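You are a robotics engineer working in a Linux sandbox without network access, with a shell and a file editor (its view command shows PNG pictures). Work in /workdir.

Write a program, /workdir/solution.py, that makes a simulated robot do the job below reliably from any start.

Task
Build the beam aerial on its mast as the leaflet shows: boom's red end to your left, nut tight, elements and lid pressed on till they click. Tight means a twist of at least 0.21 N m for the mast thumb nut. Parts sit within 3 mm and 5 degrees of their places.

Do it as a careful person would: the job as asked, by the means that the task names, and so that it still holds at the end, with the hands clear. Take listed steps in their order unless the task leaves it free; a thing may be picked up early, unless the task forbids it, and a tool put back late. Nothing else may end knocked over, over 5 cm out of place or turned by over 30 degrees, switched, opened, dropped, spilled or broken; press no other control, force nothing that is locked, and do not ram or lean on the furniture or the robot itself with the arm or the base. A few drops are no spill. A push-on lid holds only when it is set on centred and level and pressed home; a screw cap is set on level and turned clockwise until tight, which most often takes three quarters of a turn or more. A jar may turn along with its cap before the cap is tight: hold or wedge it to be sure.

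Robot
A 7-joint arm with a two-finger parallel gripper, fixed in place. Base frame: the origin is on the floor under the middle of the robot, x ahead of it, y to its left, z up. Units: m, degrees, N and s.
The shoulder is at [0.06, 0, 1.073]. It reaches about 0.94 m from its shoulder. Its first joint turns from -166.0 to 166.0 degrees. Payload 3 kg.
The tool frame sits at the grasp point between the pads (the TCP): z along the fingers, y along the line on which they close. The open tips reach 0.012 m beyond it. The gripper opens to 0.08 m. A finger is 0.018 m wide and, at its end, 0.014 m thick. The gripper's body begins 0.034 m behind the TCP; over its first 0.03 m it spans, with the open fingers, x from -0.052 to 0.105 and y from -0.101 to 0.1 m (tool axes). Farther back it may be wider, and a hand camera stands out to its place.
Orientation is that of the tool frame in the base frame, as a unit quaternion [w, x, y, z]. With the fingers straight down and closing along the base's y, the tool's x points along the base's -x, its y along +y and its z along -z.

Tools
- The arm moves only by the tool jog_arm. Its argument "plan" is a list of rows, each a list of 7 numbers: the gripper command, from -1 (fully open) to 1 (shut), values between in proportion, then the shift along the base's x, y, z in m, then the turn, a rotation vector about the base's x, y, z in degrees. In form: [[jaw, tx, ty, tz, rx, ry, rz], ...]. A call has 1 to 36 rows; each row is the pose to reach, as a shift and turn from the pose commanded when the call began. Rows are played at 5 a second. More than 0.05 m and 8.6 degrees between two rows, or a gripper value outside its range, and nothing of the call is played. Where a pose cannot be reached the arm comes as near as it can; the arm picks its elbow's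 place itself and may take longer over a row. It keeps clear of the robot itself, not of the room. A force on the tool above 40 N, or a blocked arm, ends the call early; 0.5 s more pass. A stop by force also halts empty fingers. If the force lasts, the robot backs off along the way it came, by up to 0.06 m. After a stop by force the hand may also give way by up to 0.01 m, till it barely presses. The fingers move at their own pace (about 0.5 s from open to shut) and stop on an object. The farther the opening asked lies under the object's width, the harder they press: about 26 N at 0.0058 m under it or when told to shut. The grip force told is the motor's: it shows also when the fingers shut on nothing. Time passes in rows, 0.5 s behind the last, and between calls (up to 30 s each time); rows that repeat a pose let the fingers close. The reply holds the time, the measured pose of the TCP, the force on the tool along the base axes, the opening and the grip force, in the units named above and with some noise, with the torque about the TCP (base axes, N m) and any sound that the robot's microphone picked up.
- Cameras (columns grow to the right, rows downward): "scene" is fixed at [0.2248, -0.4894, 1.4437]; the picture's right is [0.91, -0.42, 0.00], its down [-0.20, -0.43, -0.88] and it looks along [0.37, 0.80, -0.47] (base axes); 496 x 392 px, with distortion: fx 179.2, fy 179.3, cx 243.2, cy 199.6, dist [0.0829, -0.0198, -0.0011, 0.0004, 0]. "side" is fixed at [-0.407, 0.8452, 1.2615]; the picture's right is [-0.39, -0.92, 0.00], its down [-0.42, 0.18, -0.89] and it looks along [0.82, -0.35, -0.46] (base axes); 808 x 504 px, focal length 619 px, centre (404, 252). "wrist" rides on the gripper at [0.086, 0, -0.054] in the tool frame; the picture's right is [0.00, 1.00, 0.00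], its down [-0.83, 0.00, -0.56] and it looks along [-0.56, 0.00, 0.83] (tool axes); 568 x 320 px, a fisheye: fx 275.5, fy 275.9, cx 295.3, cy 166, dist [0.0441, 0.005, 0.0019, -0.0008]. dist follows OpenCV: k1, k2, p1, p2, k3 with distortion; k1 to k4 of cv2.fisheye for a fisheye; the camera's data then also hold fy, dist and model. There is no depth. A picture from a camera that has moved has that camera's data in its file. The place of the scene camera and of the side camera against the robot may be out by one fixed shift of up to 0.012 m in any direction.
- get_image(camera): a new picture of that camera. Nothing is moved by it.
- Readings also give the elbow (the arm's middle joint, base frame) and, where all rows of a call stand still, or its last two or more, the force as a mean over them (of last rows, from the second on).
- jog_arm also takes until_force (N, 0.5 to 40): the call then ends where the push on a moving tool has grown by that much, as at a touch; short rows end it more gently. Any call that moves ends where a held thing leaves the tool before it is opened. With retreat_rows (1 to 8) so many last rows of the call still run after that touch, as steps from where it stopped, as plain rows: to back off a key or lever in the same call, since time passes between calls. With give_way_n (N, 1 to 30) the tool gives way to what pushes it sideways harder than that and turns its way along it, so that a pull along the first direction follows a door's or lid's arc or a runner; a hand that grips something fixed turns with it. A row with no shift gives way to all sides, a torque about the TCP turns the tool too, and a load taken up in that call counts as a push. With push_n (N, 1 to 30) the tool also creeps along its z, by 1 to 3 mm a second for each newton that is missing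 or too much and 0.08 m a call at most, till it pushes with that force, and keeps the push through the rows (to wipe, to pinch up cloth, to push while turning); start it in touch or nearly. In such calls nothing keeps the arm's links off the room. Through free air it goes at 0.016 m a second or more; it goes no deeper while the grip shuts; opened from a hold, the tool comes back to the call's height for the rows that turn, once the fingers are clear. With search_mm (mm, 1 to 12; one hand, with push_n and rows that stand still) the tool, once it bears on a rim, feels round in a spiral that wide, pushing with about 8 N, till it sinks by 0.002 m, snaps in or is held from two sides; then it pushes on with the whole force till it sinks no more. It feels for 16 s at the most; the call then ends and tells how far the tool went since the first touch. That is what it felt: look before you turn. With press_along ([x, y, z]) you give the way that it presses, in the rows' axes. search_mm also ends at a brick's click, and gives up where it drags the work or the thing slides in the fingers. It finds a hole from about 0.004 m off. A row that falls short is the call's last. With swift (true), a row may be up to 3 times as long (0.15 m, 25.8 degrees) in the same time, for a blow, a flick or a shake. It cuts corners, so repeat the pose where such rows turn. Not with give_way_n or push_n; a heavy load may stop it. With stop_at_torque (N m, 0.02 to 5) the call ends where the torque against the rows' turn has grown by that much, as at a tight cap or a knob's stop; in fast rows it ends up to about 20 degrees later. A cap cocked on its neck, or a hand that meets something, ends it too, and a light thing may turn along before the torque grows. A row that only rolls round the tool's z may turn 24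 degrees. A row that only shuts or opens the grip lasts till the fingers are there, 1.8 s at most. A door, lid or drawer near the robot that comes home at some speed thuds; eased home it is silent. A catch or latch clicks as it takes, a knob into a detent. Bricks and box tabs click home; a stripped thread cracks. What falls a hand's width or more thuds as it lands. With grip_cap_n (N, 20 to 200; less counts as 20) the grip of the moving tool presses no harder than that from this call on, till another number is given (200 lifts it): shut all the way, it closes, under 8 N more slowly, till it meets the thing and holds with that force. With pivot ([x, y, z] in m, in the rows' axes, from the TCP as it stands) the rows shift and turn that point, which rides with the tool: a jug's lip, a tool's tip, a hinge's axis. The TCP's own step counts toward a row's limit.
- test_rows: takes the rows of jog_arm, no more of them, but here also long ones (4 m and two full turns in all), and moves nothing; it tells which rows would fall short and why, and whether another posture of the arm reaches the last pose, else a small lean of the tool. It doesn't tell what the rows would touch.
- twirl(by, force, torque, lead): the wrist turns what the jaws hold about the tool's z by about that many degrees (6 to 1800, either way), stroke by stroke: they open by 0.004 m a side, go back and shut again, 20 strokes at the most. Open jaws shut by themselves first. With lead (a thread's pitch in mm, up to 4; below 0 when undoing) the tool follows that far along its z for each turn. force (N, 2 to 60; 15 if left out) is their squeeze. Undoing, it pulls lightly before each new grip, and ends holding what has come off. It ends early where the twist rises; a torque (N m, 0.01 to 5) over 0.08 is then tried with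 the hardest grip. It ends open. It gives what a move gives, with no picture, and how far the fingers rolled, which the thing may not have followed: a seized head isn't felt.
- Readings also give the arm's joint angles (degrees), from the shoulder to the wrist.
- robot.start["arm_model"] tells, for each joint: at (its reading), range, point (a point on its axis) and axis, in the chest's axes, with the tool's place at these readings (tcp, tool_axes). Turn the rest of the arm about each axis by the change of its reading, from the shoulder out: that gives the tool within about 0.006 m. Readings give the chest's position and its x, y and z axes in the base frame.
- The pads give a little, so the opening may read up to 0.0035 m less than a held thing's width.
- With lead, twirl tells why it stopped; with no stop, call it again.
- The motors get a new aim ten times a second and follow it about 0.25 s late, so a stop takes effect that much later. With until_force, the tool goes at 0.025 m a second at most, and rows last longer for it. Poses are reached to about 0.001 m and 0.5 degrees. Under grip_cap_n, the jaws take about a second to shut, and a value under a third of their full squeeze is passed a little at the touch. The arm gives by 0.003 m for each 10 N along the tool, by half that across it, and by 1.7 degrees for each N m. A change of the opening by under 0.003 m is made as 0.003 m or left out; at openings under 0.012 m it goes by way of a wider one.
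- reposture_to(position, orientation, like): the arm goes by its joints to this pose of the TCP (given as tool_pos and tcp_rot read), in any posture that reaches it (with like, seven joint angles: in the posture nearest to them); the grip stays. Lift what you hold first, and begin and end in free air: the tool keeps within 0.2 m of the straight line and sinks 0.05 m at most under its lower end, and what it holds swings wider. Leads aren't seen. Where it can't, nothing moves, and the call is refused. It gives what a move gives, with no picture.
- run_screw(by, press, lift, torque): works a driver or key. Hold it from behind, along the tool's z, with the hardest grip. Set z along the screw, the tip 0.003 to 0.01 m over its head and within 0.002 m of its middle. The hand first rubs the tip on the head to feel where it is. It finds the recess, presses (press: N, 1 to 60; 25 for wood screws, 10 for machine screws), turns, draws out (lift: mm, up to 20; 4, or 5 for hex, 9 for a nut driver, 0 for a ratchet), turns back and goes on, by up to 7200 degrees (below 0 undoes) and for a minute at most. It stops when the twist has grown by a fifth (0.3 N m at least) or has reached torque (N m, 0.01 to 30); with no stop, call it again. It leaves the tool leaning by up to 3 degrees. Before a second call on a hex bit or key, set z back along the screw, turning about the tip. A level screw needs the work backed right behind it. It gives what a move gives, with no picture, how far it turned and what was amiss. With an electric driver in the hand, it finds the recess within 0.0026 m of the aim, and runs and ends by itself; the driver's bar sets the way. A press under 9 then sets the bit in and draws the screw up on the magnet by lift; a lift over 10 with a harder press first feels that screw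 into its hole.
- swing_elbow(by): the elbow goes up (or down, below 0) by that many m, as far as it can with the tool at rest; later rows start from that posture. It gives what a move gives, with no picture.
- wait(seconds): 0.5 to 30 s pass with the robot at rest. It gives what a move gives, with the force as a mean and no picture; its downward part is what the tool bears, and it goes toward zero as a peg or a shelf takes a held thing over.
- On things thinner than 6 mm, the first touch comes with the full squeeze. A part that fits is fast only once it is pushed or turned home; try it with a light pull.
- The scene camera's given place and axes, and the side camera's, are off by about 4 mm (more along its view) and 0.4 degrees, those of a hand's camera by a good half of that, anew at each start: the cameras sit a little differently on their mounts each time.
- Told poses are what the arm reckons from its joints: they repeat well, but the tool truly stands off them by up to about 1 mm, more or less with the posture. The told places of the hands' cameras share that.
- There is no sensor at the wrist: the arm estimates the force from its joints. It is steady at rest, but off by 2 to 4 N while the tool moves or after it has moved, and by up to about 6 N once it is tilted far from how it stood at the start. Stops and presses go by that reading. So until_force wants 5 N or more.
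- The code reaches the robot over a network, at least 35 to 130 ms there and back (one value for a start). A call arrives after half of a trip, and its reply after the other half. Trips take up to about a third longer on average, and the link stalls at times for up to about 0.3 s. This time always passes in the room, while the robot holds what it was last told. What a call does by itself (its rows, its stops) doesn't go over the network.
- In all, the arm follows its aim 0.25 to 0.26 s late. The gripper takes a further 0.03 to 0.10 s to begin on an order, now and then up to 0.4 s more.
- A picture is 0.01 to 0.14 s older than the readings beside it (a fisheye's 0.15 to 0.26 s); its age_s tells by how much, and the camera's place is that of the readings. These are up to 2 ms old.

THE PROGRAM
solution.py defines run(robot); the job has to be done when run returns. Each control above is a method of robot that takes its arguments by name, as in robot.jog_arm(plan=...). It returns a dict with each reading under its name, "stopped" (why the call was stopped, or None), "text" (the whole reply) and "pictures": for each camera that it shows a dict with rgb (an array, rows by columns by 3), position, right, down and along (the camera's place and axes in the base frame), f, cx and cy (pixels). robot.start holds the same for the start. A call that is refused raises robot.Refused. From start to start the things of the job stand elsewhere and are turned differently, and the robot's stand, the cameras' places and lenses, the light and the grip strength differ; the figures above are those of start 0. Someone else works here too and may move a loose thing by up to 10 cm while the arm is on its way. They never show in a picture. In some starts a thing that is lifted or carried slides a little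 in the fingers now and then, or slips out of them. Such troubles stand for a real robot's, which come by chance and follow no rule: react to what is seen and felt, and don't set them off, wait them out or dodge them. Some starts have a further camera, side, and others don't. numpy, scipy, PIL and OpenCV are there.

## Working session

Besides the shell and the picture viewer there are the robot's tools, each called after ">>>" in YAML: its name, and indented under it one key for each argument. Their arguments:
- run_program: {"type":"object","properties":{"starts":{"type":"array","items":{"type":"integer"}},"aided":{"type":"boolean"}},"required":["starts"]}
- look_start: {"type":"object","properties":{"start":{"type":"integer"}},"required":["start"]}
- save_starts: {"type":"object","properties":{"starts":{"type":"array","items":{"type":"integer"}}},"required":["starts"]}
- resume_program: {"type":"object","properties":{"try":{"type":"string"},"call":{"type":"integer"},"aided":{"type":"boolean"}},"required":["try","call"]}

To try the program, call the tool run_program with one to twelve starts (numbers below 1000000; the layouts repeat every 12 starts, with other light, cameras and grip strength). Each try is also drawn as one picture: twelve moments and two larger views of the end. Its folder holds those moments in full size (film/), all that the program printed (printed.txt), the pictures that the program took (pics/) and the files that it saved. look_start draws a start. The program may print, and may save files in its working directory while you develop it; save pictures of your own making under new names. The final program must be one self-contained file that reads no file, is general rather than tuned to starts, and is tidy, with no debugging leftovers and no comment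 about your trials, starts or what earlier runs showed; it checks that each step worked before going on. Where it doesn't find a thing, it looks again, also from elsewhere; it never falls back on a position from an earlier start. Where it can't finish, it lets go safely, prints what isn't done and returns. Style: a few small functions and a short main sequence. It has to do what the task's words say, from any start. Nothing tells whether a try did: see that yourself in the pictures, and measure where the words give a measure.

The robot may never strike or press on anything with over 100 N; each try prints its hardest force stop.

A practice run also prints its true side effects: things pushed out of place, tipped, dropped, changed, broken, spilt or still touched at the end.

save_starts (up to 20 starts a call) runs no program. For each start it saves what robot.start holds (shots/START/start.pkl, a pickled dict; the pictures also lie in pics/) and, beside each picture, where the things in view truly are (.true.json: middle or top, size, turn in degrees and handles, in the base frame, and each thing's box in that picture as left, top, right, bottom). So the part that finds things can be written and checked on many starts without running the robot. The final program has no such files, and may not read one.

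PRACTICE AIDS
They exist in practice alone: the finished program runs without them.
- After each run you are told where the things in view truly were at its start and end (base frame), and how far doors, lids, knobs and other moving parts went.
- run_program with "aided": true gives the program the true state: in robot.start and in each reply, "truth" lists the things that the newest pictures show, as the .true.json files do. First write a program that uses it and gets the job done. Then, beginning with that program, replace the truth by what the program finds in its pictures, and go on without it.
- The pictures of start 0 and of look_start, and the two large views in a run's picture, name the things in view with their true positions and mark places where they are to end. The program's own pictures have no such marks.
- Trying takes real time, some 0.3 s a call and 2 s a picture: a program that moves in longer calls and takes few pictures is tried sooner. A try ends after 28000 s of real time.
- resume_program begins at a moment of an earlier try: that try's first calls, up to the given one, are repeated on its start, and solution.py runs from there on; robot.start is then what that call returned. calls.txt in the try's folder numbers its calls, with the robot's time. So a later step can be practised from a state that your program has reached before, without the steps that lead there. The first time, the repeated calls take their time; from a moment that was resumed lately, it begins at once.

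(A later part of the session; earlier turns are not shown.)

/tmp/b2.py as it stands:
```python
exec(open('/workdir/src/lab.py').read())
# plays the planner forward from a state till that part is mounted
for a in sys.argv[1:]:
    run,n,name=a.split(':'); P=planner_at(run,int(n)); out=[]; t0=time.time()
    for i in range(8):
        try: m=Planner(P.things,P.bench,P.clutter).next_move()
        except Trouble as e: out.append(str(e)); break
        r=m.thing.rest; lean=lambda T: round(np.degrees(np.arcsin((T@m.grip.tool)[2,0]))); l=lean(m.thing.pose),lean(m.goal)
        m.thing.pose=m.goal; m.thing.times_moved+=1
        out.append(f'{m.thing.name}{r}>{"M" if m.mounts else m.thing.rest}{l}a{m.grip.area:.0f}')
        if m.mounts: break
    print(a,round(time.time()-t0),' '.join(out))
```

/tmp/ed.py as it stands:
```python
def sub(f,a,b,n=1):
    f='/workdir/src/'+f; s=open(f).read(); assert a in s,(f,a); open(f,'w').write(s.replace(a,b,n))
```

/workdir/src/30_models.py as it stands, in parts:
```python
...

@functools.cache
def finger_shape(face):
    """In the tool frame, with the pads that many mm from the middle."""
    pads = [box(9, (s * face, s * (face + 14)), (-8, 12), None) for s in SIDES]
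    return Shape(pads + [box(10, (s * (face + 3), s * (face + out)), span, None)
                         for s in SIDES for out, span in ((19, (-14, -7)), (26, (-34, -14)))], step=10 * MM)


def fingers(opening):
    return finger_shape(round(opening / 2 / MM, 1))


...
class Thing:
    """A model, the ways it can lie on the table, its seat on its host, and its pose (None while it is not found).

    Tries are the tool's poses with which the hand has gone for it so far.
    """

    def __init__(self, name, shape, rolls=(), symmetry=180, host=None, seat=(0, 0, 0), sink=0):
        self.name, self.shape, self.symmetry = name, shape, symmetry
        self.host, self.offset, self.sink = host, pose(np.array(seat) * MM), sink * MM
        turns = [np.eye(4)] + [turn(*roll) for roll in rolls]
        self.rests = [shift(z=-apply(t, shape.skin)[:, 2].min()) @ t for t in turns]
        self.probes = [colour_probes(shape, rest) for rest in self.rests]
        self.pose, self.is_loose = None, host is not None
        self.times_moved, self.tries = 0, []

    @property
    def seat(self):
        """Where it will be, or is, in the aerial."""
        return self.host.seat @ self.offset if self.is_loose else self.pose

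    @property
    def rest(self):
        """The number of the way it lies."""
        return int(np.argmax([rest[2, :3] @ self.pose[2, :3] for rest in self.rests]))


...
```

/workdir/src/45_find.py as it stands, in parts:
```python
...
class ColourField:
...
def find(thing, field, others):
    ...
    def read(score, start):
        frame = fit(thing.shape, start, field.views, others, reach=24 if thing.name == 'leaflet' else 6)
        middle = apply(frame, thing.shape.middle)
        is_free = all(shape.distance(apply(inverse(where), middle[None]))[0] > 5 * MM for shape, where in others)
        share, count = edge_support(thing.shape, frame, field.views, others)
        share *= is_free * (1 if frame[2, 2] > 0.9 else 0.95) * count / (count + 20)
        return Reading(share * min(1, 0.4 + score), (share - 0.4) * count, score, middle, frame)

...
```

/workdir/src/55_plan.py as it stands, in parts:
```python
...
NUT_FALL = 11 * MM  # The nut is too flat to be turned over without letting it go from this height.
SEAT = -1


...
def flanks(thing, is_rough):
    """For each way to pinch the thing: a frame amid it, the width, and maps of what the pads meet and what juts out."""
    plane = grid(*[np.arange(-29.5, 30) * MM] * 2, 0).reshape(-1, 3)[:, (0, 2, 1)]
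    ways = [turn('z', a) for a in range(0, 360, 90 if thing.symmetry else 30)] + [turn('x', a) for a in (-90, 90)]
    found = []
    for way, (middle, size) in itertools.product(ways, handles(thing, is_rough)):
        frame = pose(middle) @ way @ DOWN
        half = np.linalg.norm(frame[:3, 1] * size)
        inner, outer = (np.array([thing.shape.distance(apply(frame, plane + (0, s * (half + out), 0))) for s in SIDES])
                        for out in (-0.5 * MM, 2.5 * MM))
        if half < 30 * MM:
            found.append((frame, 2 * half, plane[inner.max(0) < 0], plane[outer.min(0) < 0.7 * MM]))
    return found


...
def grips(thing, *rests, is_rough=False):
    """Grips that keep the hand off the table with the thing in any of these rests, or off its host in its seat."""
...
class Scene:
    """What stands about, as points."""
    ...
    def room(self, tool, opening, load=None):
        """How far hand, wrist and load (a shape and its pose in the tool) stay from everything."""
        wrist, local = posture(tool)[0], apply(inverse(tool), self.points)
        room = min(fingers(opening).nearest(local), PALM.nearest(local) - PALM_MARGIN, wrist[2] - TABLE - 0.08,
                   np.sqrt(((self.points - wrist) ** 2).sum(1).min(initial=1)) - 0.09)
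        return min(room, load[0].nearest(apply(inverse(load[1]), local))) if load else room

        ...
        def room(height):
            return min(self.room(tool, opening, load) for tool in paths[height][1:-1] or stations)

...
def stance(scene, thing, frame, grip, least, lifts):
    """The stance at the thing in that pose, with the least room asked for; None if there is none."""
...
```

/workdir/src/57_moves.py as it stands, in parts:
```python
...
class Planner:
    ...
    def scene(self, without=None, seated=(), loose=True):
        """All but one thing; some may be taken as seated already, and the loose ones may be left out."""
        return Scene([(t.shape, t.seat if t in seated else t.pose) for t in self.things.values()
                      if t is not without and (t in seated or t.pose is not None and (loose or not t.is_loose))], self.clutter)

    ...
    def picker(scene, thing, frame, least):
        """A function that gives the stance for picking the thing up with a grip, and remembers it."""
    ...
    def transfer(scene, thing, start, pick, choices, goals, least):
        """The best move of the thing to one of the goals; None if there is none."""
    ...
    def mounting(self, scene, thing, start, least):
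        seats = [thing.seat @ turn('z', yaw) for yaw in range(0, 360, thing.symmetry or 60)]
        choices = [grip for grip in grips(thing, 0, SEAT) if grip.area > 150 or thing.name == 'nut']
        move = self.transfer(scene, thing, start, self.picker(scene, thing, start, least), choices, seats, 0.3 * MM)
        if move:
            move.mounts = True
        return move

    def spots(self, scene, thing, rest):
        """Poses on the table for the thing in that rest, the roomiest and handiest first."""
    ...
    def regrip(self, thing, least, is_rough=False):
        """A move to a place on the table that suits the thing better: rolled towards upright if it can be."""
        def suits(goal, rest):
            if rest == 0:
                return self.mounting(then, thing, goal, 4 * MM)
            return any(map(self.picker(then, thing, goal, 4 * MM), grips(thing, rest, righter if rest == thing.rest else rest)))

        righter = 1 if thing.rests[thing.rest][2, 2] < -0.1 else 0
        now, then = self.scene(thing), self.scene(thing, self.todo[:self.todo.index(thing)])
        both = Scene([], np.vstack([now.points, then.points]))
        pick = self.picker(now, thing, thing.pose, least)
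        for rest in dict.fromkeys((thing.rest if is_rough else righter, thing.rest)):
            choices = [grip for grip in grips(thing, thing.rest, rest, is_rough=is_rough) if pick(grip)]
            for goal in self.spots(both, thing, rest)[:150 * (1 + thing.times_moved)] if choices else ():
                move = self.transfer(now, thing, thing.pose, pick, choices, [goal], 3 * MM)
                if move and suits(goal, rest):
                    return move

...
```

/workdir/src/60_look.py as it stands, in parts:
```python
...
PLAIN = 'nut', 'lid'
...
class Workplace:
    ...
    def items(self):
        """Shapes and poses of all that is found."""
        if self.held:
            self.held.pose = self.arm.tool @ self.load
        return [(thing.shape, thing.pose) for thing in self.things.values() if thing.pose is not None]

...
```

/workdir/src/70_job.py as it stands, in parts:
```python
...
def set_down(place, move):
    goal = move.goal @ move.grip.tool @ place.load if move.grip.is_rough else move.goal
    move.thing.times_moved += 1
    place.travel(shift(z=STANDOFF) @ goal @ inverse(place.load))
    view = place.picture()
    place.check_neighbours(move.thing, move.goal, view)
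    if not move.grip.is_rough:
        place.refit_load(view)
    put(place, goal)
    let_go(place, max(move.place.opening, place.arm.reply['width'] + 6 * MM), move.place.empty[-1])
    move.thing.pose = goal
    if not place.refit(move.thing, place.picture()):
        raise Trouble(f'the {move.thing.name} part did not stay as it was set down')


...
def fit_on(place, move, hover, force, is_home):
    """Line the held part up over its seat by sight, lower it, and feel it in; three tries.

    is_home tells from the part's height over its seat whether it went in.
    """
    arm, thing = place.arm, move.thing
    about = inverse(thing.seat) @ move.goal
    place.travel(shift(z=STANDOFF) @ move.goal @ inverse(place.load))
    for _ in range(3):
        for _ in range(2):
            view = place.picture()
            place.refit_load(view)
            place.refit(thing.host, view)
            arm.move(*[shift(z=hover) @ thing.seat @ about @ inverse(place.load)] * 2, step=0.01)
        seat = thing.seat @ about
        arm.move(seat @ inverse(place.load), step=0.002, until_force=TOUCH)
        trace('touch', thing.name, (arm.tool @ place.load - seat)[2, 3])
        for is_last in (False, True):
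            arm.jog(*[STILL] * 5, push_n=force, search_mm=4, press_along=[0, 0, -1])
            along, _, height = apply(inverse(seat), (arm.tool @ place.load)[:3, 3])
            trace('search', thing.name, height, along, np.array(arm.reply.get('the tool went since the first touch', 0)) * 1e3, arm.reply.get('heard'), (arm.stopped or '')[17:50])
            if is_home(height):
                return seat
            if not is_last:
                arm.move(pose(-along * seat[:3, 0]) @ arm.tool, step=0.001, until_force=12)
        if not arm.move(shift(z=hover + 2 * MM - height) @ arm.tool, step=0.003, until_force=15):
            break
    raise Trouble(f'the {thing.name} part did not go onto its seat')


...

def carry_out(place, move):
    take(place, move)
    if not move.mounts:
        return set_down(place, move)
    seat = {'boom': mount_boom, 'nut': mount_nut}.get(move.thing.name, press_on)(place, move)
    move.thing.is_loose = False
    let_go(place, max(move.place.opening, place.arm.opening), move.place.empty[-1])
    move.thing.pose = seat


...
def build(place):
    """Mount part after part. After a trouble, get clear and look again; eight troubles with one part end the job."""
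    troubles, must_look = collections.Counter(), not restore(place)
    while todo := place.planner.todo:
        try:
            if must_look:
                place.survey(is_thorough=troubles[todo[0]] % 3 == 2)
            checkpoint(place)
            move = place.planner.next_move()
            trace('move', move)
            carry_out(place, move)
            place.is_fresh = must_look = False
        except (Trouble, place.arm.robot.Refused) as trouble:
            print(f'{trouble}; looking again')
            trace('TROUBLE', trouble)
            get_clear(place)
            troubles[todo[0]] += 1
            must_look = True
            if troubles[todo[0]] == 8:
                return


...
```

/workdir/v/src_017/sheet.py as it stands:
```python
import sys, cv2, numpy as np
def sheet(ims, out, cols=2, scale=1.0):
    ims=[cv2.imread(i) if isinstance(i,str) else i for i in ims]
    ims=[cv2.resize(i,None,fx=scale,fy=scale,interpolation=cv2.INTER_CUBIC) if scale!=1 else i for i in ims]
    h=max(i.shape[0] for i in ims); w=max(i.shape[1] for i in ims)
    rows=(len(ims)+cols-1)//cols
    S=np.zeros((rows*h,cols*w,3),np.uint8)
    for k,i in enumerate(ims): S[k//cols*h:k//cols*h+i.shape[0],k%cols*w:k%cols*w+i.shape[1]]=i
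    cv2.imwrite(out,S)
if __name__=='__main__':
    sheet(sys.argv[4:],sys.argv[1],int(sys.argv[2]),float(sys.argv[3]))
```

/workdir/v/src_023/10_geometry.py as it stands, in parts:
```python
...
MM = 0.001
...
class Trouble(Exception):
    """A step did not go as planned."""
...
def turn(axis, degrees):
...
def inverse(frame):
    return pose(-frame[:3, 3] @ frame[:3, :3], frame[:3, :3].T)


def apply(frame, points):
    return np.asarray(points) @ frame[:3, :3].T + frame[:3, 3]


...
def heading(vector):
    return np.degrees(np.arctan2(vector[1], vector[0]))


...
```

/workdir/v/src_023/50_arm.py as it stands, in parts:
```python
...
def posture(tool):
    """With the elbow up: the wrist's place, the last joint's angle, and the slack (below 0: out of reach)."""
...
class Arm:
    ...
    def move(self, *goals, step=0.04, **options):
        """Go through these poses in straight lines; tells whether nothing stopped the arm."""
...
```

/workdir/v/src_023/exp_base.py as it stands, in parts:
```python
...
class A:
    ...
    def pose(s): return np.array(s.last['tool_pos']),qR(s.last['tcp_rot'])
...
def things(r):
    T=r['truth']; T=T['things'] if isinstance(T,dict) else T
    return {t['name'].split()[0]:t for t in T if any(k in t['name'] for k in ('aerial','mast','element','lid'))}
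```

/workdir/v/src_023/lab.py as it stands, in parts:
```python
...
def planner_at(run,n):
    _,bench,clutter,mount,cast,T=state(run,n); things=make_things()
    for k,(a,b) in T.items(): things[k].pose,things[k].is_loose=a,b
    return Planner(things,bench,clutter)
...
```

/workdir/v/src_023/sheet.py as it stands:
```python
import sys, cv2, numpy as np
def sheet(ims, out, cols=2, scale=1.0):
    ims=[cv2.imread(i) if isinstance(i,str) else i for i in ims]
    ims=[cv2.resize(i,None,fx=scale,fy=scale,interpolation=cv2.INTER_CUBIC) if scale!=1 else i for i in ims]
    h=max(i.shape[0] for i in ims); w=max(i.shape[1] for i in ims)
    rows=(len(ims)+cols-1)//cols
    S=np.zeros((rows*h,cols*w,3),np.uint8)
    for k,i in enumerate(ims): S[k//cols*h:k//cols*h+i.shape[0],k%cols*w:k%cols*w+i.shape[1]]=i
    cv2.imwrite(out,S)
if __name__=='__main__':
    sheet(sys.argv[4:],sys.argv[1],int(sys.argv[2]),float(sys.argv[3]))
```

```bash
cd /workdir && export OMP_NUM_THREADS=1 OPENBLAS_NUM_THREADS=1; cat > /tmp/d1.py <<'E'
exec(open('/workdir/src/lab.py').read())
P=planner_at('026_start57',258); th=P.things['nut']
print('bench',P.bench[:3,3],heading(P.bench[:3,0]), 'nut',th.pose[:3,3],th.rest)
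now=P.scene(th); then=P.scene(th,[])
for least in (4*MM,3*MM,.5*MM):
    pick=P.picker(now,th,th.pose,least)
    G=grips(th,2,1); print(least,len(G),sum(bool(pick(g)) for g in G))
ch=[g for g in G if pick(g)]
for g in ch: T=th.pose@g.tool; print(T[:3,2].round(2),g.area,posture(T)[1:],pick(g).cost)
S=P.spots(now,th,1); print(len(S))
t0=time.time(); n=0
for i,goal in enumerate(S[:600]):
    m=P.transfer(now,th,th.pose,pick,ch,[goal],3*MM)
    if m:
        ok=any(map(P.picker(then,th,goal,4*MM),grips(th,1,0)))
        ok2=any(map(P.picker(then,th,goal,4*MM),grips(th,1,1)))
        print(i,apply(inverse(P.bench),goal[:3,3]),ok,ok2); n+=1
        if n>12: break
print(time.time()-t0)
E
python3 /tmp/d1.py
```

```text
bench [0.471 0.649 0.74 ] -46.0 nut [0.477 0.427 0.754] 2
0.004 2 1
0.003 2 1
0.0005 2 1
[-0.13  0.48 -0.87] 37.0 (np.float64(-121.51268304925625), np.float64(0.5131249955268359)) 0.2606250134194923
722
0.6809451580047607
```

```bash
cd /workdir && export OMP_NUM_THREADS=1 OPENBLAS_NUM_THREADS=1; cat >> /tmp/d1.py <<'E'
for g in G:
    rows=[]
    for goal in S:
        T=goal@g.tool; rows.append((posture(T)[2],now.room(T,g.width+3.6*MM),posture(T)[1],posture(T)[0][2],*apply(inverse(P.bench),goal[:3,3])[:2],heading(T[:3,2]),T[2,2],T[2,0]))
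    rows=np.array(rows); print('grip',(th.pose@g.tool)[:3,2],(th.pose@g.tool)[:3,0],bool(pick(g))); print(rows[np.argsort(-rows[:,0])[:6]]); print(((rows[:,0]>.1)&(rows[:,1]>.003)).sum())
E
python3 /tmp/d1.py
```

```text
bench [0.471 0.649 0.74 ] -46.0 nut [0.477 0.427 0.754] 2
0.004 2 1
0.003 2 1
0.0005 2 1
[-0.13  0.48 -0.87] 37.0 (np.float64(-121.51268304925625), np.float64(0.5131249955268359)) 0.2606250134194923
722
0.6710081100463867
grip [-0.201  0.739 -0.643] [-0.169  0.62   0.766] False
[[   2.      -0.002 -155.727    0.97     0.24    -0.225  164.      -0.766   -0.643]
 [   2.      -0.029 -148.423    0.967    0.3     -0.225  134.      -0.766   -0.643]
 [   2.       0.001 -149.996    0.968   -0.12    -0.27  -166.      -0.766   -0.643]
 [   2.      -0.025 -157.013    0.971    0.285   -0.225  164.      -0.766   -0.643]
 [   2.       0.017 -156.936    0.971    0.21    -0.255  164.      -0.766   -0.643]
 [   2.      -0.008 -153.429    0.969    0.075   -0.27   164.      -0.766   -0.643]]
25
grip [-0.131  0.482 -0.866] [ 0.228 -0.836 -0.5  ] True
[[   2.      -0.017   20.267    0.932    0.03    -0.255 -166.      -0.5      0.866]
 [   2.      -0.013  -32.627    0.925   -0.09    -0.21   -16.      -0.5      0.866]
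 [   2.      -0.009  -26.941    0.929    0.33    -0.225  -76.      -0.5      0.866]
 [   2.      -0.003  -31.196    0.926   -0.135   -0.255  -16.      -0.5      0.866]
 [   2.      -0.014   31.517    0.926   -0.12    -0.24   164.      -0.5      0.866]
 [   2.      -0.007   32.339    0.925   -0.075   -0.21   164.      -0.5      0.866]]
0
```

```bash
cd /workdir && export OMP_NUM_THREADS=1 OPENBLAS_NUM_THREADS=1; for r in 026_start48 026_start49 026_start50 026_start53 026_start56 026_start58 026_start59 026_start55; do echo == $r; python3 /tmp/mk.py $r nut 0 | grep -E 'move nut|TROUBLE.*nut|down nut' | cut -c1-150; done
```

```text
== 026_start48
108 214 move nut MOUNT 0 lean 0 0 w27 a80.0 open 41 41 cost 0.0 0.1 || [ 229. -115.    7.] y-72.0 t0
120 233 TROUBLE monkey dropped the nut || [ 173. -188.    7.] y163.0 t0
146 271 move nut MOUNT 0 lean 0 0 w27 a80.0 open 41 41 cost 0.0 0.1 || [ 173. -188.    7.] y163.0 t0
== 026_start49
24 35 move nut rest 0 lean 0 0 w27 a80.0 open 41 41 cost 0.0 0.0 || [135.  31.   7.] y-6.0 t0
38 85 down nut False [-0.   0.4 -0.6][0. 0. 0.] || [ 240. -106.    7.] y-11.0 t1
83 177 move nut MOUNT 0 lean 0 0 w27 a80.0 open 41 41 cost 0.0 0.0 || [ 240. -106.    7.] y-11.0 t0
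86 183 TROUBLE the nut part is not where it was || [262. -56.   7.] y-10.0 t0
112 220 move nut MOUNT 0 lean 0 0 w27 a80.0 open 41 41 cost 0.0 0.0 || [262. -56.   7.] y-10.0 t0
124 259 TROUBLE monkey dropped the nut || [ 282. -146.    7.] y6.0 t0
198 415 move nut MOUNT 0 lean 0 0 w27 a80.0 open 41 41 cost 0.0 0.0 || [ 282. -146.    7.] y6.0 t0
== 026_start50
64 142 move nut MOUNT 0 lean 0 0 w27 a80.0 open 41 41 cost 0.0 0.0 || [237.  43.   7.] y-138.0 t0
76 162 TROUBLE monkey dropped the nut || [ 274. -132.    7.] y148.0 t0
102 201 move nut rest 0 lean 10 10 w27 a80.0 open 37 41 cost 0.0 0.0 || [ 274. -132.    7.] y148.0 t0
116 241 down nut True [ 0.4  0.6 -0.3][0. 0. 0.] || [ 181. -151.    7.] y147.0 t2
120 244 move nut MOUNT 0 lean 0 0 w27 a80.0 open 41 41 cost 0.0 0.0 || [ 181. -151.    7.] y147.0 t0
== 026_start53
116 225 move nut MOUNT 0 lean 0 0 w27 a80.0 open 41 41 cost 0.0 0.0 || [282. -21.   7.] y127.0 t0
128 244 TROUBLE monkey dropped the nut || [ 358. -227.    7.] y-41.0 t0
154 282 move nut rest 0 lean 30 30 w27 a76.0 open 41 41 cost 0.3 0.6 || [ 358. -227.    7.] y-41.0 t0
169 328 down nut True [-0.  -0.5 23.5][0. 0. 0.] || [ 285. -195.   31.] y160.0 t12
173 331 TROUBLE the nut part did not stay as it was set down || [ 262. -224.    7.] y22.0 t180
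247 489 move nut rest 2 lean 0 0 w27 a64.0 open 41 41 cost 0.0 0.0 || [ 262. -224.    7.] y22.0 t180
250 524 TROUBLE the nut part is not where it was || [ 339. -165.    7.] y16.0 t180
276 562 move nut rest 0 lean 15 15 w27 a77.0 open 41 41 cost 0.0 0.0 || [ 339. -165.    7.] y16.0 t180
290 604 down nut False [ 0.5 -0.5  0.6][0. 0. 0.] || [ 281. -195.    7.] y14.0 t178
294 608 move nut MOUNT 0 lean 0 0 w27 a80.0 open 41 41 cost 0.0 0.0 || [ 281. -195.    7.] y15.0 t180
338 691 TROUBLE the nut part did not go onto its seat || [  7.   3. 103.] y140.0 t180
367 740 move nut rest 2 lean 0 0 w27 a64.0 open 41 41 cost 0.0 0.0 || [ 281. -195.    7.] y17.0 t180
381 784 down nut False [0.2 0.  0.1][0. 0. 0.] || [ 181. -240.    7.] y15.0 t180
385 787 move nut rest 2 lean -30 60 w27 a37.0 open 41 41 cost 0.0 0.8 || [ 181. -240.    7.] y15.0 t180
399 811 down nut False [ 0.6 -0.1 -0.3][0. 0. 0.] || [ 141. -266.   26.] y74.0 t90
403 815 move nut rest 1 lean -30 60 w27 a67.0 open 41 41 cost 0.0 0.7 || [ 142. -267.   13.] y73.0 t90
417 839 down nut False [ 1.   0.2 -0.8][0. 0. 0.] || [ 135. -269.   18.] y110.0 t3
421 842 move nut MOUNT 0 lean 0 0 w27 a80.0 open 41 41 cost 0.0 0.0 || [ 135. -270.    7.] y109.0 t0
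== 026_start56
63 132 move nut rest 0 lean 15 15 w27 a77.0 open 41 41 cost 0.0 1.0 || [205.  27.   7.] y46.0 t0
78 159 down nut False [-0.1  0.2 -0.8][0. 0. 0.] || [ 135. -195.    7.] y-163.0 t0
82 163 move nut MOUNT 0 lean 0 0 w27 a80.0 open 41 41 cost 0.0 0.0 || [ 135. -195.    7.] y-163.0 t0
94 183 TROUBLE monkey dropped the nut || [ 132. -191.    7.] y53.0 t180
120 221 move nut rest 2 lean -30 60 w27 a37.0 open 41 41 cost 0.0 2.2 || [ 132. -191.    7.] y53.0 t180
134 262 down nut False [ 0.3  0.7 -0.3][0. 0. 0.] || [ 125. -192.   24.] y29.0 t89
138 266 move nut rest 1 lean -25 65 w27 a23.0 open 41 41 cost 0.0 1.4 || [ 123. -188.   13.] y30.0 t90
152 290 down nut False [ 0.2 -0.4 -0.8][0. 0. 0.] || [ 134. -239.   18.] y-43.0 t7
156 293 move nut MOUNT 0 lean 0 0 w27 a80.0 open 41 41 cost 0.0 0.0 || [ 130. -232.    7.] y-42.0 t0
== 026_start58
99 198 move nut MOUNT 0 lean 0 0 w27 a80.0 open 41 41 cost 0.0 0.0 || [229.  63.   7.] y164.0 t0
111 218 TROUBLE monkey dropped the nut || [ 208. -179.   13.] y148.0 t146
137 256 move nut MOUNT 0 lean 0 0 w27 a80.0 open 41 41 cost 0.0 0.0 || [ 208. -179.   13.] y148.0 t146
151 300 TROUBLE the nut part has shifted in the fingers || [ 15.  -2. 133.] y-35.0 t147
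229 472 move nut MOUNT 0 lean 0 0 w27 a80.0 open 41 41 cost 0.0 0.0 || [ 209. -180.   13.] y148.0 t148
250 572 TROUBLE the nut fell off the stud || [ 47. -87.   7.] y-138.0 t180
276 611 move nut rest 2 lean 0 0 w27 a64.0 open 41 41 cost 0.0 0.0 || [ 47. -87.   7.] y-138.0 t180
290 656 down nut False [-0.1  0.3 -0.5][0. 0. 0.] || [ -29. -210.    7.] y-138.0 t180
294 660 move nut rest 2 lean -30 60 w27 a37.0 open 41 41 cost 0.6 0.0 || [ -29. -210.    7.] y-138.0 t180
308 685 down nut False [ 0.3 -0.4 -1.1][0. 0. 0.] || [  38. -250.   24.] y-104.0 t89
312 689 move nut rest 1 lean 50 -40 w27 a52.0 open 37 41 cost 0.0 1.1 || [  34. -242.   13.] y-103.0 t90
328 724 down nut False [-0.1  0.7 -0.8][0. 0. 0.] || [ -30. -209.   21.] y100.0 t2
332 727 move nut MOUNT 0 lean 0 0 w27 a80.0 open 41 41 cost 0.0 0.0 || [ -30. -209.    7.] y100.0 t0
== 026_start59
44 101 move nut MOUNT 0 lean 0 0 w27 a80.0 open 41 41 cost 0.0 0.0 || [261.   5.   7.] y30.0 t0
56 123 TROUBLE monkey dropped the nut || [ 251. -141.    7.] y16.0 t0
82 161 move nut MOUNT 0 lean 0 0 w27 a80.0 open 41 41 cost 0.3 0.0 || [ 251. -141.    7.] y16.0 t0
== 026_start55
24 37 move nut rest 0 lean 25 25 w27 a78.0 open 41 41 cost 1.2 1.1 || [261. -61.   7.] y174.0 t0
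38 87 down nut False [-0.1  0.5 -0.5][0. 0. 0.] || [ 119. -178.    7.] y173.0 t1
152 330 move nut MOUNT 0 lean 0 0 w27 a80.0 open 41 41 cost 0.0 0.0 || [ 119. -178.    7.] y173.0 t0
164 348 TROUBLE monkey dropped the nut || [  44. -228.    7.] y120.0 t0
214 442 move nut MOUNT 0 lean 0 0 w27 a80.0 open 41 41 cost 0.0 0.0 || [  44. -228.    7.] y120.0 t0
```

```bash
cd /workdir && export OMP_NUM_THREADS=1 OPENBLAS_NUM_THREADS=1; cp -r src v/src_026; grep -l "did not go onto" runs/02[23]_*/trace.txt; cat > /tmp/ch.py <<'E'
exec(open('/tmp/ed.py').read())
# 1. the lid is hollow
sub('55_plan.py',"""    ways = [turn('z', a) for a in range(0, 360, 90 if thing.symmetry else 30)] + [turn('x', a) for a in (-90, 90)]
""","""    ways = [turn('z', a) for a in range(0, 360, 90 if thing.symmetry else 30)]
    ways += [] if thing.name in HOLLOW else [turn('x', a) for a in (-90, 90)]
""")
sub('55_plan.py',"SEAT = -1\n","HOLLOW = 'lid',\nSEAT = -1\n")
# 2. a round part that lies upside down can be taken from any side
sub('57_moves.py',"""        righter = 1 if thing.rests[thing.rest][2, 2] < -0.1 else 0
        now, then = self.scene(thing), self.scene(thing, self.todo[:self.todo.index(thing)])
        both = Scene([], np.vstack([now.points, then.points]))
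        pick = self.picker(now, thing, thing.pose, least)
        for rest in dict.fromkeys((thing.rest if is_rough else righter, thing.rest)):
""","""        lying, righter = thing.pose, 1 if thing.pose[2, 2] < -0.2 else 0
        now, then = self.scene(thing), self.scene(thing, self.todo[:self.todo.index(thing)])
        both = Scene([], np.vstack([now.points, then.points]))
        spins = range(0, 360, 30) if righter and not thing.symmetry else [0]
        for rest, spin in dict.fromkeys([(righter, spin) for spin in spins if not is_rough] + [(thing.rest, 0)]):
            thing.pose = lying @ turn('z', spin)
            pick = self.picker(now, thing, thing.pose, least)
""")
# 3. a part that would not go on may be upside down
sub('30_models.py',"""    Tries are the tool's poses with which the hand has gone for it so far.
""","""    Tries are the tool's poses with which the hand has gone for it so far.
    It is doubted when it would not go onto its seat, for it may then be upside down.
""")
sub('30_models.py',"self.times_moved, self.tries = 0, []","self.times_moved, self.tries, self.is_doubted = 0, [], False")
sub('45_find.py',"share *= is_free * (1 if frame[2, 2] > 0.9 else 0.95) * count / (count + 20)",
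 "share *= is_free * (0.95 if frame[2, 2] < 0.9 else 0.85 if thing.is_doubted else 1) * count / (count + 20)")
sub('70_job.py',"""            break
    raise Trouble(f'the {thing.name} part did not go onto its seat')""","""            break
    thing.is_doubted = True
    raise Trouble(f'the {thing.name} part did not go onto its seat')""")
sub('70_job.py',"    move.thing.times_moved += 1\n","    move.thing.times_moved, move.thing.is_doubted = move.thing.times_moved + 1, False\n")
# 4. look again at a part that was rolled upright
sub('70_job.py',"""            carry_out(place, move)
            place.is_fresh = must_look = False
""","""            was_upright = move.thing.rest == 0
            carry_out(place, move)
            place.is_fresh, must_look = False, move.thing.rest == 0 and not was_upright
""")
sub('70_job.py','''    """Mount part after part. After a trouble, get clear and look again; eight troubles with one part end the job."""''',
'''    """Mount part after part, looking again after a trouble and after righting a part. Eight troubles with one end the job."""''')
E
python3 /tmp/ch.py && python3 /tmp/b2.py 026_start57:258:nut 026_start57:168:nut 026_start55:1077:lid 026_start55:1116:lid 026_start55:731:black 026_start53:367:nut 026_start54:235:nut
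```

```text
runs/023_start39/trace.txt
026_start57:258:nut 48 nut2>2(0, 0)a64 nut2>2(0, 0)a64 nut2>2(0, 0)a64 nut2>2(0, 0)a64 nut2>2(0, 0)a64 nut2>2(0, 0)a64 nut2>2(0, 0)a64 nut2>2(0, 0)a64
026_start57:168:nut 44 nut2>2(0, 0)a64 nut2>2(0, 0)a64 nut2>2(0, 0)a64 nut2>2(0, 0)a64 nut2>2(0, 0)a64 nut2>2(0, 0)a64 nut2>2(0, 0)a64 nut2>2(0, 0)a64
026_start55:1077:lid 5 lid2>2(0, 0)a180 lid2>1(-30, 60)a100 lid1>1(0, 0)a240 lid1>0(60, -30)a100 lid0>M(0, 0)a180
026_start55:1116:lid 3 lid1>1(0, 0)a240 lid1>0(60, -30)a100 lid0>M(0, 0)a180
026_start55:731:black 5 black3>1(-24, 55)a51 black1>1(10, 10)a112 black1>0(50, -40)a72 black0>M(0, 0)a198
026_start53:367:nut 7 nut2>2(0, 0)a64 nut2>1(-30, 60)a37 nut1>0(-30, 60)a67 nut0>M(0, 0)a80
026_start54:235:nut 6 nut2>1(-30, 60)a37 nut1>1(0, 0)a192 nut1>0(-35, 55)a70 nut0>M(0, 0)a80
```

```bash
cd /workdir && export OMP_NUM_THREADS=1 OPENBLAS_NUM_THREADS=1; grep -B14 -A3 "did not go onto" runs/023_start39/trace.txt | cut -c1-150; cat > /tmp/d1.py <<'E'
exec(open('/workdir/src/lab.py').read())
P=planner_at('026_start57',258); th=P.things['nut']
for k,t in P.things.items(): print(k,(apply(inverse(P.bench),t.pose[:3,3])*1e3).round())
now=P.scene(th); G=grips(th,2,1)
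for g in G:
  for a in range(0,360,30):
    T=th.pose@turn('z',a)@g.tool; print(a,T[:3,2].round(2),round(posture(T)[2],2),round(now.room(T,g.width+3.6*MM)*1e3,1),bool(stance(now,th,th.pose@turn('z',a),g,.003,True)))
E
python3 /tmp/d1.py
```

```text
466 954 refit lid 0.52 80.60 [-0.1 -0.2  0.3][ 0.1 -1.6 -0. ]
466 954 refit black 0.73 230.60 [-0.1 -0.1 -0. ][-0.  -0.  -0.1]
469 957 refit lid 0.62 80.60 [0.  0.  0.1][ 0.1 -0.5 -0.1]
469 957 refit black 0.71 191.20 [-0.3  0.1  0. ][-0. -0. -0.]
471 960 touch lid 2.3mm
472 965 search lid -4.7mm 5.1mm [-2.8  3.4 -7.2] None  it sank and bears again, or is h
474 974 search lid -4.8mm 5.3mm [-0.3  0.4  0. ] None  it sank and bears again, or is h
477 977 refit lid 0.52 80.60 [0.1 0.1 0.4][-0.  -0.8  0. ]
477 977 refit black 0.73 226.60 [ 0.1 -0.1 -0. ][ 0. -0. -0.]
480 979 refit lid 0.63 80.60 [-0.2  0.   0.1][ 0.  -0.2 -0. ]
480 979 refit black 0.70 189.20 [ 0. -0. -0.][0. 0. 0.]
482 982 touch lid 3.0mm
483 988 search lid -4.2mm 5.2mm [-2.7  4.2 -6.9] None  it sank and bears again, or is h
485 996 search lid -4.2mm 5.3mm [-0.6  0.  -0.2] None  it sank and bears again, or is h
486 998 TROUBLE the lid part did not go onto its seat
487 1001 route 26 0.12 0.52 17.0mm
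491 1012 route 11 0.17 2.00 17.0mm
494 1017 route 8 0.24 2.00 17.0mm
mast [-4. -7. -0.]
leaflet [ 0. 65.  1.]
boom [-4. -7. 60.]
nut [ 164. -151.   14.]
white [ 82. -83.   0.]
black [ 106. -210.   -0.]
red [ 255. -143.   10.]
orange [-267. -214.   10.]
yellow [-105. -174.    0.]
green [-167. -206.    0.]
blue [224. -90.   0.]
purple [  -7. -139.   10.]
lid [ -44. -210.    0.]
0 [-0.2   0.74 -0.64] 0.05 -4.2 False
30 [ 0.2   0.74 -0.64] -0.81 -3.7 False
60 [ 0.54  0.54 -0.64] -0.11 -9.1 False
90 [ 0.74  0.2  -0.64] -0.8 -14.4 False
120 [ 0.74 -0.2  -0.64] 0.05 -14.3 False
150 [ 0.54 -0.54 -0.64] 2.0 -11.4 False
180 [ 0.2  -0.74 -0.64] 1.62 -10.1 False
210 [-0.2  -0.74 -0.64] 0.44 -13.8 False
240 [-0.54 -0.54 -0.64] -0.01 -9.8 False
270 [-0.74 -0.2  -0.64] 0.46 -12.9 False
300 [-0.74  0.2  -0.64] 1.66 -10.4 False
330 [-0.54  0.54 -0.64] 1.94 -9.6 False
0 [-0.13  0.48 -0.87] 0.51 7.4 True
30 [ 0.13  0.48 -0.87] 0.05 0.3 False
60 [ 0.35  0.36 -0.87] 0.02 1.7 False
90 [ 0.48  0.13 -0.87] 0.05 5.4 False
120 [ 0.48 -0.13 -0.87] -0.58 -9.1 False
150 [ 0.36 -0.35 -0.87] -1.13 0.7 False
180 [ 0.13 -0.48 -0.87] -0.65 -6.8 False
210 [-0.13 -0.48 -0.87] 0.15 -1.0 False
240 [-0.35 -0.36 -0.87] 1.06 9.9 False
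270 [-0.48 -0.13 -0.87] 1.98 -0.1 False
300 [-0.48  0.13 -0.87] 2.0 -10.5 False
330 [-0.36  0.35 -0.87] 1.62 -5.3 False
```

```bash
cd /workdir && export OMP_NUM_THREADS=1 OPENBLAS_NUM_THREADS=1; cp v/src_026/57_moves.py src/57_moves.py; cat > /tmp/ch.py <<'E'
exec(open('/tmp/ed.py').read())
sub('70_job.py',"    thing.is_doubted = True\n","    thing.is_doubted = height > 6 * MM\n")
sub('30_models.py',"It is doubted when it would not go onto its seat, for it may then be upside down.","It is doubted when it stood high on its seat and would not go in, for it may then be upside down.")
sub('70_job.py',"""            was_upright = move.thing.rest == 0
            carry_out(place, move)
            place.is_fresh, must_look = False, move.thing.rest == 0 and not was_upright
""","""            is_unsure = move.thing.name in PLAIN and move.thing.rest != 0
            carry_out(place, move)
            place.is_fresh, must_look = False, is_unsure and move.thing.rest == 0
""")
sub('70_job.py','''    """Mount part after part, looking again after a trouble and after righting a part. Eight troubles with one end the job."""''',
'''    """Mount part after part; eight troubles with one part end the job.

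    Look again after a trouble, and after righting a plain part, whose top and bottom look much alike.
    """''')
sub('57_moves.py',"""        def suits(goal, rest):
            if rest == 0:
                return self.mounting(then, thing, goal, 4 * MM)
            return any(map(self.picker(then, thing, goal, 4 * MM), grips(thing, rest, righter if rest == thing.rest else rest)))
""","""        @functools.cache
        def rolling_grips():
            goals = self.spots(then, thing, righter)
            return [grip for grip in grips(thing, thing.rest, righter)
                    if any(stance(then, thing, goal, grip, 3 * MM, False) for goal in goals)]

        def suits(goal, rest):
            if rest == 0:
                return self.mounting(then, thing, goal, 4 * MM)
            return any(map(self.picker(then, thing, goal, 4 * MM), rolling_grips() if rest == thing.rest else grips(thing, rest)))
""")
E
python3 /tmp/ch.py && python3 /tmp/b2.py 026_start57:258:nut 026_start57:168:nut 026_start55:1077:lid 026_start55:1116:lid 026_start55:731:black 026_start53:367:nut 026_start54:235:nut; cat /tmp/par.sh; cat /tmp/p.py
```

```text
026_start57:258:nut 24 nut2>2(0, 0)a64 nut2>1(50, -40)a26 nut1>1(0, 0)a192 nut1>0(-35, 55)a70 nut0>M(0, 0)a80
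026_start57:168:nut 13 nut2>2(0, 0)a64 nut2>1(50, -40)a26 nut1>1(0, 0)a192 nut1>0(-35, 55)a70 nut0>M(0, 0)a80
026_start55:1077:lid 5 lid2>2(0, 0)a180 lid2>1(-30, 60)a100 lid1>1(0, 0)a240 lid1>0(60, -30)a100 lid0>M(0, 0)a180
026_start55:1116:lid 3 lid1>1(0, 0)a240 lid1>0(60, -30)a100 lid0>M(0, 0)a180
026_start55:731:black 5 black3>1(-24, 55)a51 black1>1(10, 10)a112 black1>0(50, -40)a72 black0>M(0, 0)a198
026_start53:367:nut 6 nut2>2(0, 0)a64 nut2>1(-30, 60)a37 nut1>0(-30, 60)a67 nut0>M(0, 0)a80
026_start54:235:nut 6 nut2>1(-30, 60)a37 nut1>1(0, 0)a192 nut1>0(-35, 55)a70 nut0>M(0, 0)a80
python3 $1 0 1 2 3 4 5 > /tmp/o1 2>&1 & python3 $1 6 7 8 9 10 11 > /tmp/o2 2>&1; wait; cat /tmp/o1 /tmp/o2
exec(open('/workdir/src/lab.py').read())
def lean(T): return round(np.degrees(np.arcsin(T[2,0])))
for i in map(int,sys.argv[1:]):
    bench,M,cast,P,H=pickle.load(open(f'v/world{i}.pkl','rb')); things=make_things()
    for n,T in P.items(): things[n].pose=T
    if things['mast'].pose[:3,0]@bench[:3,0]<0: things['mast'].pose=things['mast'].pose@turn('z',180)
    t0=time.time(); line=[]; tool=pose((.408,.126,1.09))@DOWN; worst=1
    try:
        while any(t.is_loose for t in things.values()) and len(line)<40:
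            pl=Planner(things,bench,H); m=pl.next_move(); th=m.thing
            a,b=th.pose@m.grip.aim,m.goal@m.grip.tool
            line.append(f"{th.name.upper() if m.mounts else th.name}{'' if m.mounts else str(th.rest)+'>'}")
            s=pose(m.pick.empty[-1])@a; sc=pl.scene(); r=sc.route([tool,s],m.pick.opening,None); worst=min(worst,min(sc.room(p,m.pick.opening) for p in r[1:-2] or [s]))
            ld=(th.shape,inverse(m.grip.tool)); sc=pl.scene(th); r=sc.route([pose(m.pick.loaded[-1])@a,shift(z=STANDOFF)@b],m.grip.width,ld); worst=min(worst,min(sc.room(p,m.grip.width,ld) for p in r[1:-2] or [s]))
            tool=pose(m.place.empty[-1])@b
            th.pose=m.goal; th.times_moved+=1; line[-1]+='~R~'*m.grip.is_rough; th.is_loose=not m.mounts
            line[-1]+=f"{'' if m.mounts else th.rest}({lean(a)},{lean(b)}"+(f",c{m.pick.cost:.1f}" if m.pick.cost>.5 else '')+(f",C{m.place.cost:.1f}" if m.place.cost>2.3 else '')+')'
    except Trouble as e: line.append('!!! '+str(e))
    print(i,round(time.time()-t0),len(line),'room',round(worst*1e3),' '.join(line))
```

```bash
cd /workdir && export OMP_NUM_THREADS=1 OPENBLAS_NUM_THREADS=1; cp /tmp/o1 /tmp/o1.old; cp /tmp/o2 /tmp/o2.old; bash /tmp/par.sh /tmp/p.py | cut -c1-420; echo; cat /tmp/o1.old /tmp/o2.old | cut -c1-22
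```

```text
0 29 17 room 10 green0>0(20,20) blue0>0(30,30,c1.2) lid0>0(40,40,c1.3) BOOM(0,0) NUT(0,0) WHITE(20,20) BLACK(-15,-15) red1>1(0,0) red1>0(-30,60) RED(-10,-10) orange1>0(55,-35) ORANGE(-5,-5) YELLOW(0,0) GREEN(0,0) BLUE(0,0) PURPLE(0,0) LID(-10,-10)
1 29 18 room 9 nut0>0(0,0) lid0>0(30,30) BOOM(0,0) NUT(0,0) orange1>1(0,0) WHITE(-10,-10) BLACK(-5,-5) red1>1(0,0) red1>0(55,-35,c0.9) RED(0,0) orange1>0(-30,60,c1.0) ORANGE(0,0) YELLOW(-5,-5) GREEN(0,0) blue1>0(-35,55) BLUE(0,0) PURPLE(0,0) LID(0,0)
2 36 20 room 10 green1>1(20,20) BOOM(0,0) NUT(0,0) WHITE(-10,-10) BLACK(0,0) yellow0>0(20,20) red1>1(0,0) red1>0(-35,55) RED(0,0) orange1>1(0,0) orange1>0(55,-35) ORANGE(0,0) YELLOW(0,0) green1>0(55,-35) GREEN(0,0) blue1>1(0,0) blue1>0(-35,55) BLUE(0,0) PURPLE(0,0) LID(-10,-10)
3 41 22 room 10 nut0>0(-5,-5) lid0>0(-10,-10) BOOM(0,0) NUT(0,0) white1>1(0,0) white1>0(-30,60,c1.4) WHITE(-5,-5) BLACK(0,0) green0>0(20,20,c0.8) red1>1(0,0) red1>0(-30,60,c1.4) RED(0,0) orange1>1(0,0) orange1>0(55,-35) ORANGE(0,0) yellow1>1(0,0,c1.0) yellow1>0(-30,60,c0.8) YELLOW(0,0) GREEN(0,0) BLUE(0,0) PURPLE(0,0) LID(0,0)
4 28 17 room 10 white1>0(-30,60,c0.6) lid0>0(-25,-25,c1.1) BOOM(0,0) NUT(0,0,c1.3) WHITE(-5,-5) BLACK(-25,-25,c0.6) red1>1(25,25) red1>0(-35,55) RED(0,0) orange1>1(10,10) orange1>0(55,-35) ORANGE(0,0) YELLOW(0,0) GREEN(0,0) BLUE(0,0) PURPLE(0,0) LID(10,10)
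5 32 18 room 12 white1>1(25,25,c1.4) orange1>0(-30,60) yellow0>0(15,15,c1.0) lid0>0(0,0,c1.6) BOOM(0,0) NUT(0,0) white1>0(-35,55) WHITE(-10,-10,c1.3) BLACK(-5,-5,c0.9) red1>1(0,0) red1>0(-35,55,c0.7) RED(0,0) ORANGE(0,0) YELLOW(0,0) GREEN(0,0) BLUE(0,0) PURPLE(0,0) LID(0,0)
6 32 22 room 8 nut0>0(0,0) BOOM(0,0) NUT(0,0) WHITE(0,0) BLACK(0,0) red1>1(0,0) red1>0(-30,60) RED(0,0) yellow0>0(-20,-20,c0.8) orange1>1(0,0) orange1>0(55,-35) ORANGE(0,0) YELLOW(-5,-5) GREEN(0,0) BLUE(0,0) purple1>1(5,5) purple1>0(55,-35,c1.3) PURPLE(-5,-5) lid2>2(-5,-5) lid2>1(50,-40) lid1>0(60,-30) LID(0,0)
7 23 20 room 11 nut0>0(-25,-25,c0.9) blue0>0(-15,-15) BOOM(0,0) NUT(0,0) lid0>0(0,0,c0.9) WHITE(-15,-15) BLACK(0,0) red1>1(0,0) red1>0(55,-35) RED(-10,-10) orange1>1(-5,-5) orange1>0(-35,55) ORANGE(0,0) yellow1>1(-5,-5) yellow1>0(-35,55) YELLOW(0,0) GREEN(0,0) BLUE(-10,-10) PURPLE(-15,-15,C2.5) LID(0,0)
8 38 23 room 12 lid0>0(40,40,c1.2) BOOM(0,0) nut0>0(15,15) NUT(0,0) white1>1(10,10) white1>0(-35,55) WHITE(-5,-5) BLACK(0,0) red1>1(0,0) red1>0(55,-35,c1.1) RED(0,0) purple1>1(-5,-5) orange1>1(-5,-5) orange1>0(55,-35) ORANGE(0,0) YELLOW(0,0) GREEN(0,0) blue1>1(-5,-5) blue1>0(55,-35,c1.0) BLUE(0,0) purple1>0(55,-35) PURPLE(0,0) LID(0,0)
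9 34 20 room 10 black0>0(-10,-10) blue0>0(0,0) lid0>0(30,30,c1.5) BOOM(0,0) NUT(0,0) WHITE(-15,-15) BLACK(-10,-10) red1>1(0,0) red1>0(-35,55) RED(-5,-5) orange1>1(0,0) orange1>0(55,-35) ORANGE(0,0) YELLOW(0,0) GREEN(0,0) BLUE(-5,-5) purple1>1(0,0) purple1>0(-30,60,c1.0) PURPLE(0,0) LID(-10,-10)
10 34 20 room 8 white1>1(0,0) yellow1>1(10,10) lid0>0(-20,-20) BOOM(0,0) NUT(0,0) orange1>1(0,0) white1>0(-35,55) WHITE(-10,-10) BLACK(-5,-5) red1>1(10,10) red1>0(-35,55) RED(0,0) orange1>0(55,-35) ORANGE(0,0) yellow1>0(-30,60) YELLOW(0,0) GREEN(0,0) BLUE(0,0) PURPLE(0,0) LID(0,0)
11 31 17 room 12 BOOM(0,0) NUT(0,0) lid0>0(20,20,c1.8) WHITE(0,0) purple0>0(20,20,c1.3) BLACK(-15,-15) RED(0,0) orange1>1(0,0) orange1>0(55,-35) ORANGE(0,0) YELLOW(0,0) green1>0(50,-40) GREEN(0,0) blue1>0(-35,55) BLUE(0,0) PURPLE(0,0) LID(-5,-5)

022_start32_169 20 nut
024_start54_360 18 whi
024_start54_438 18 whi
6 34 22 room 8 nut0>0(
7 26 20 room 11 nut0>0
8 42 23 room 12 lid0>0
9 38 20 room 10 black0
10 38 20 room 8 white1
11 33 17 room 12 BOOM(
```

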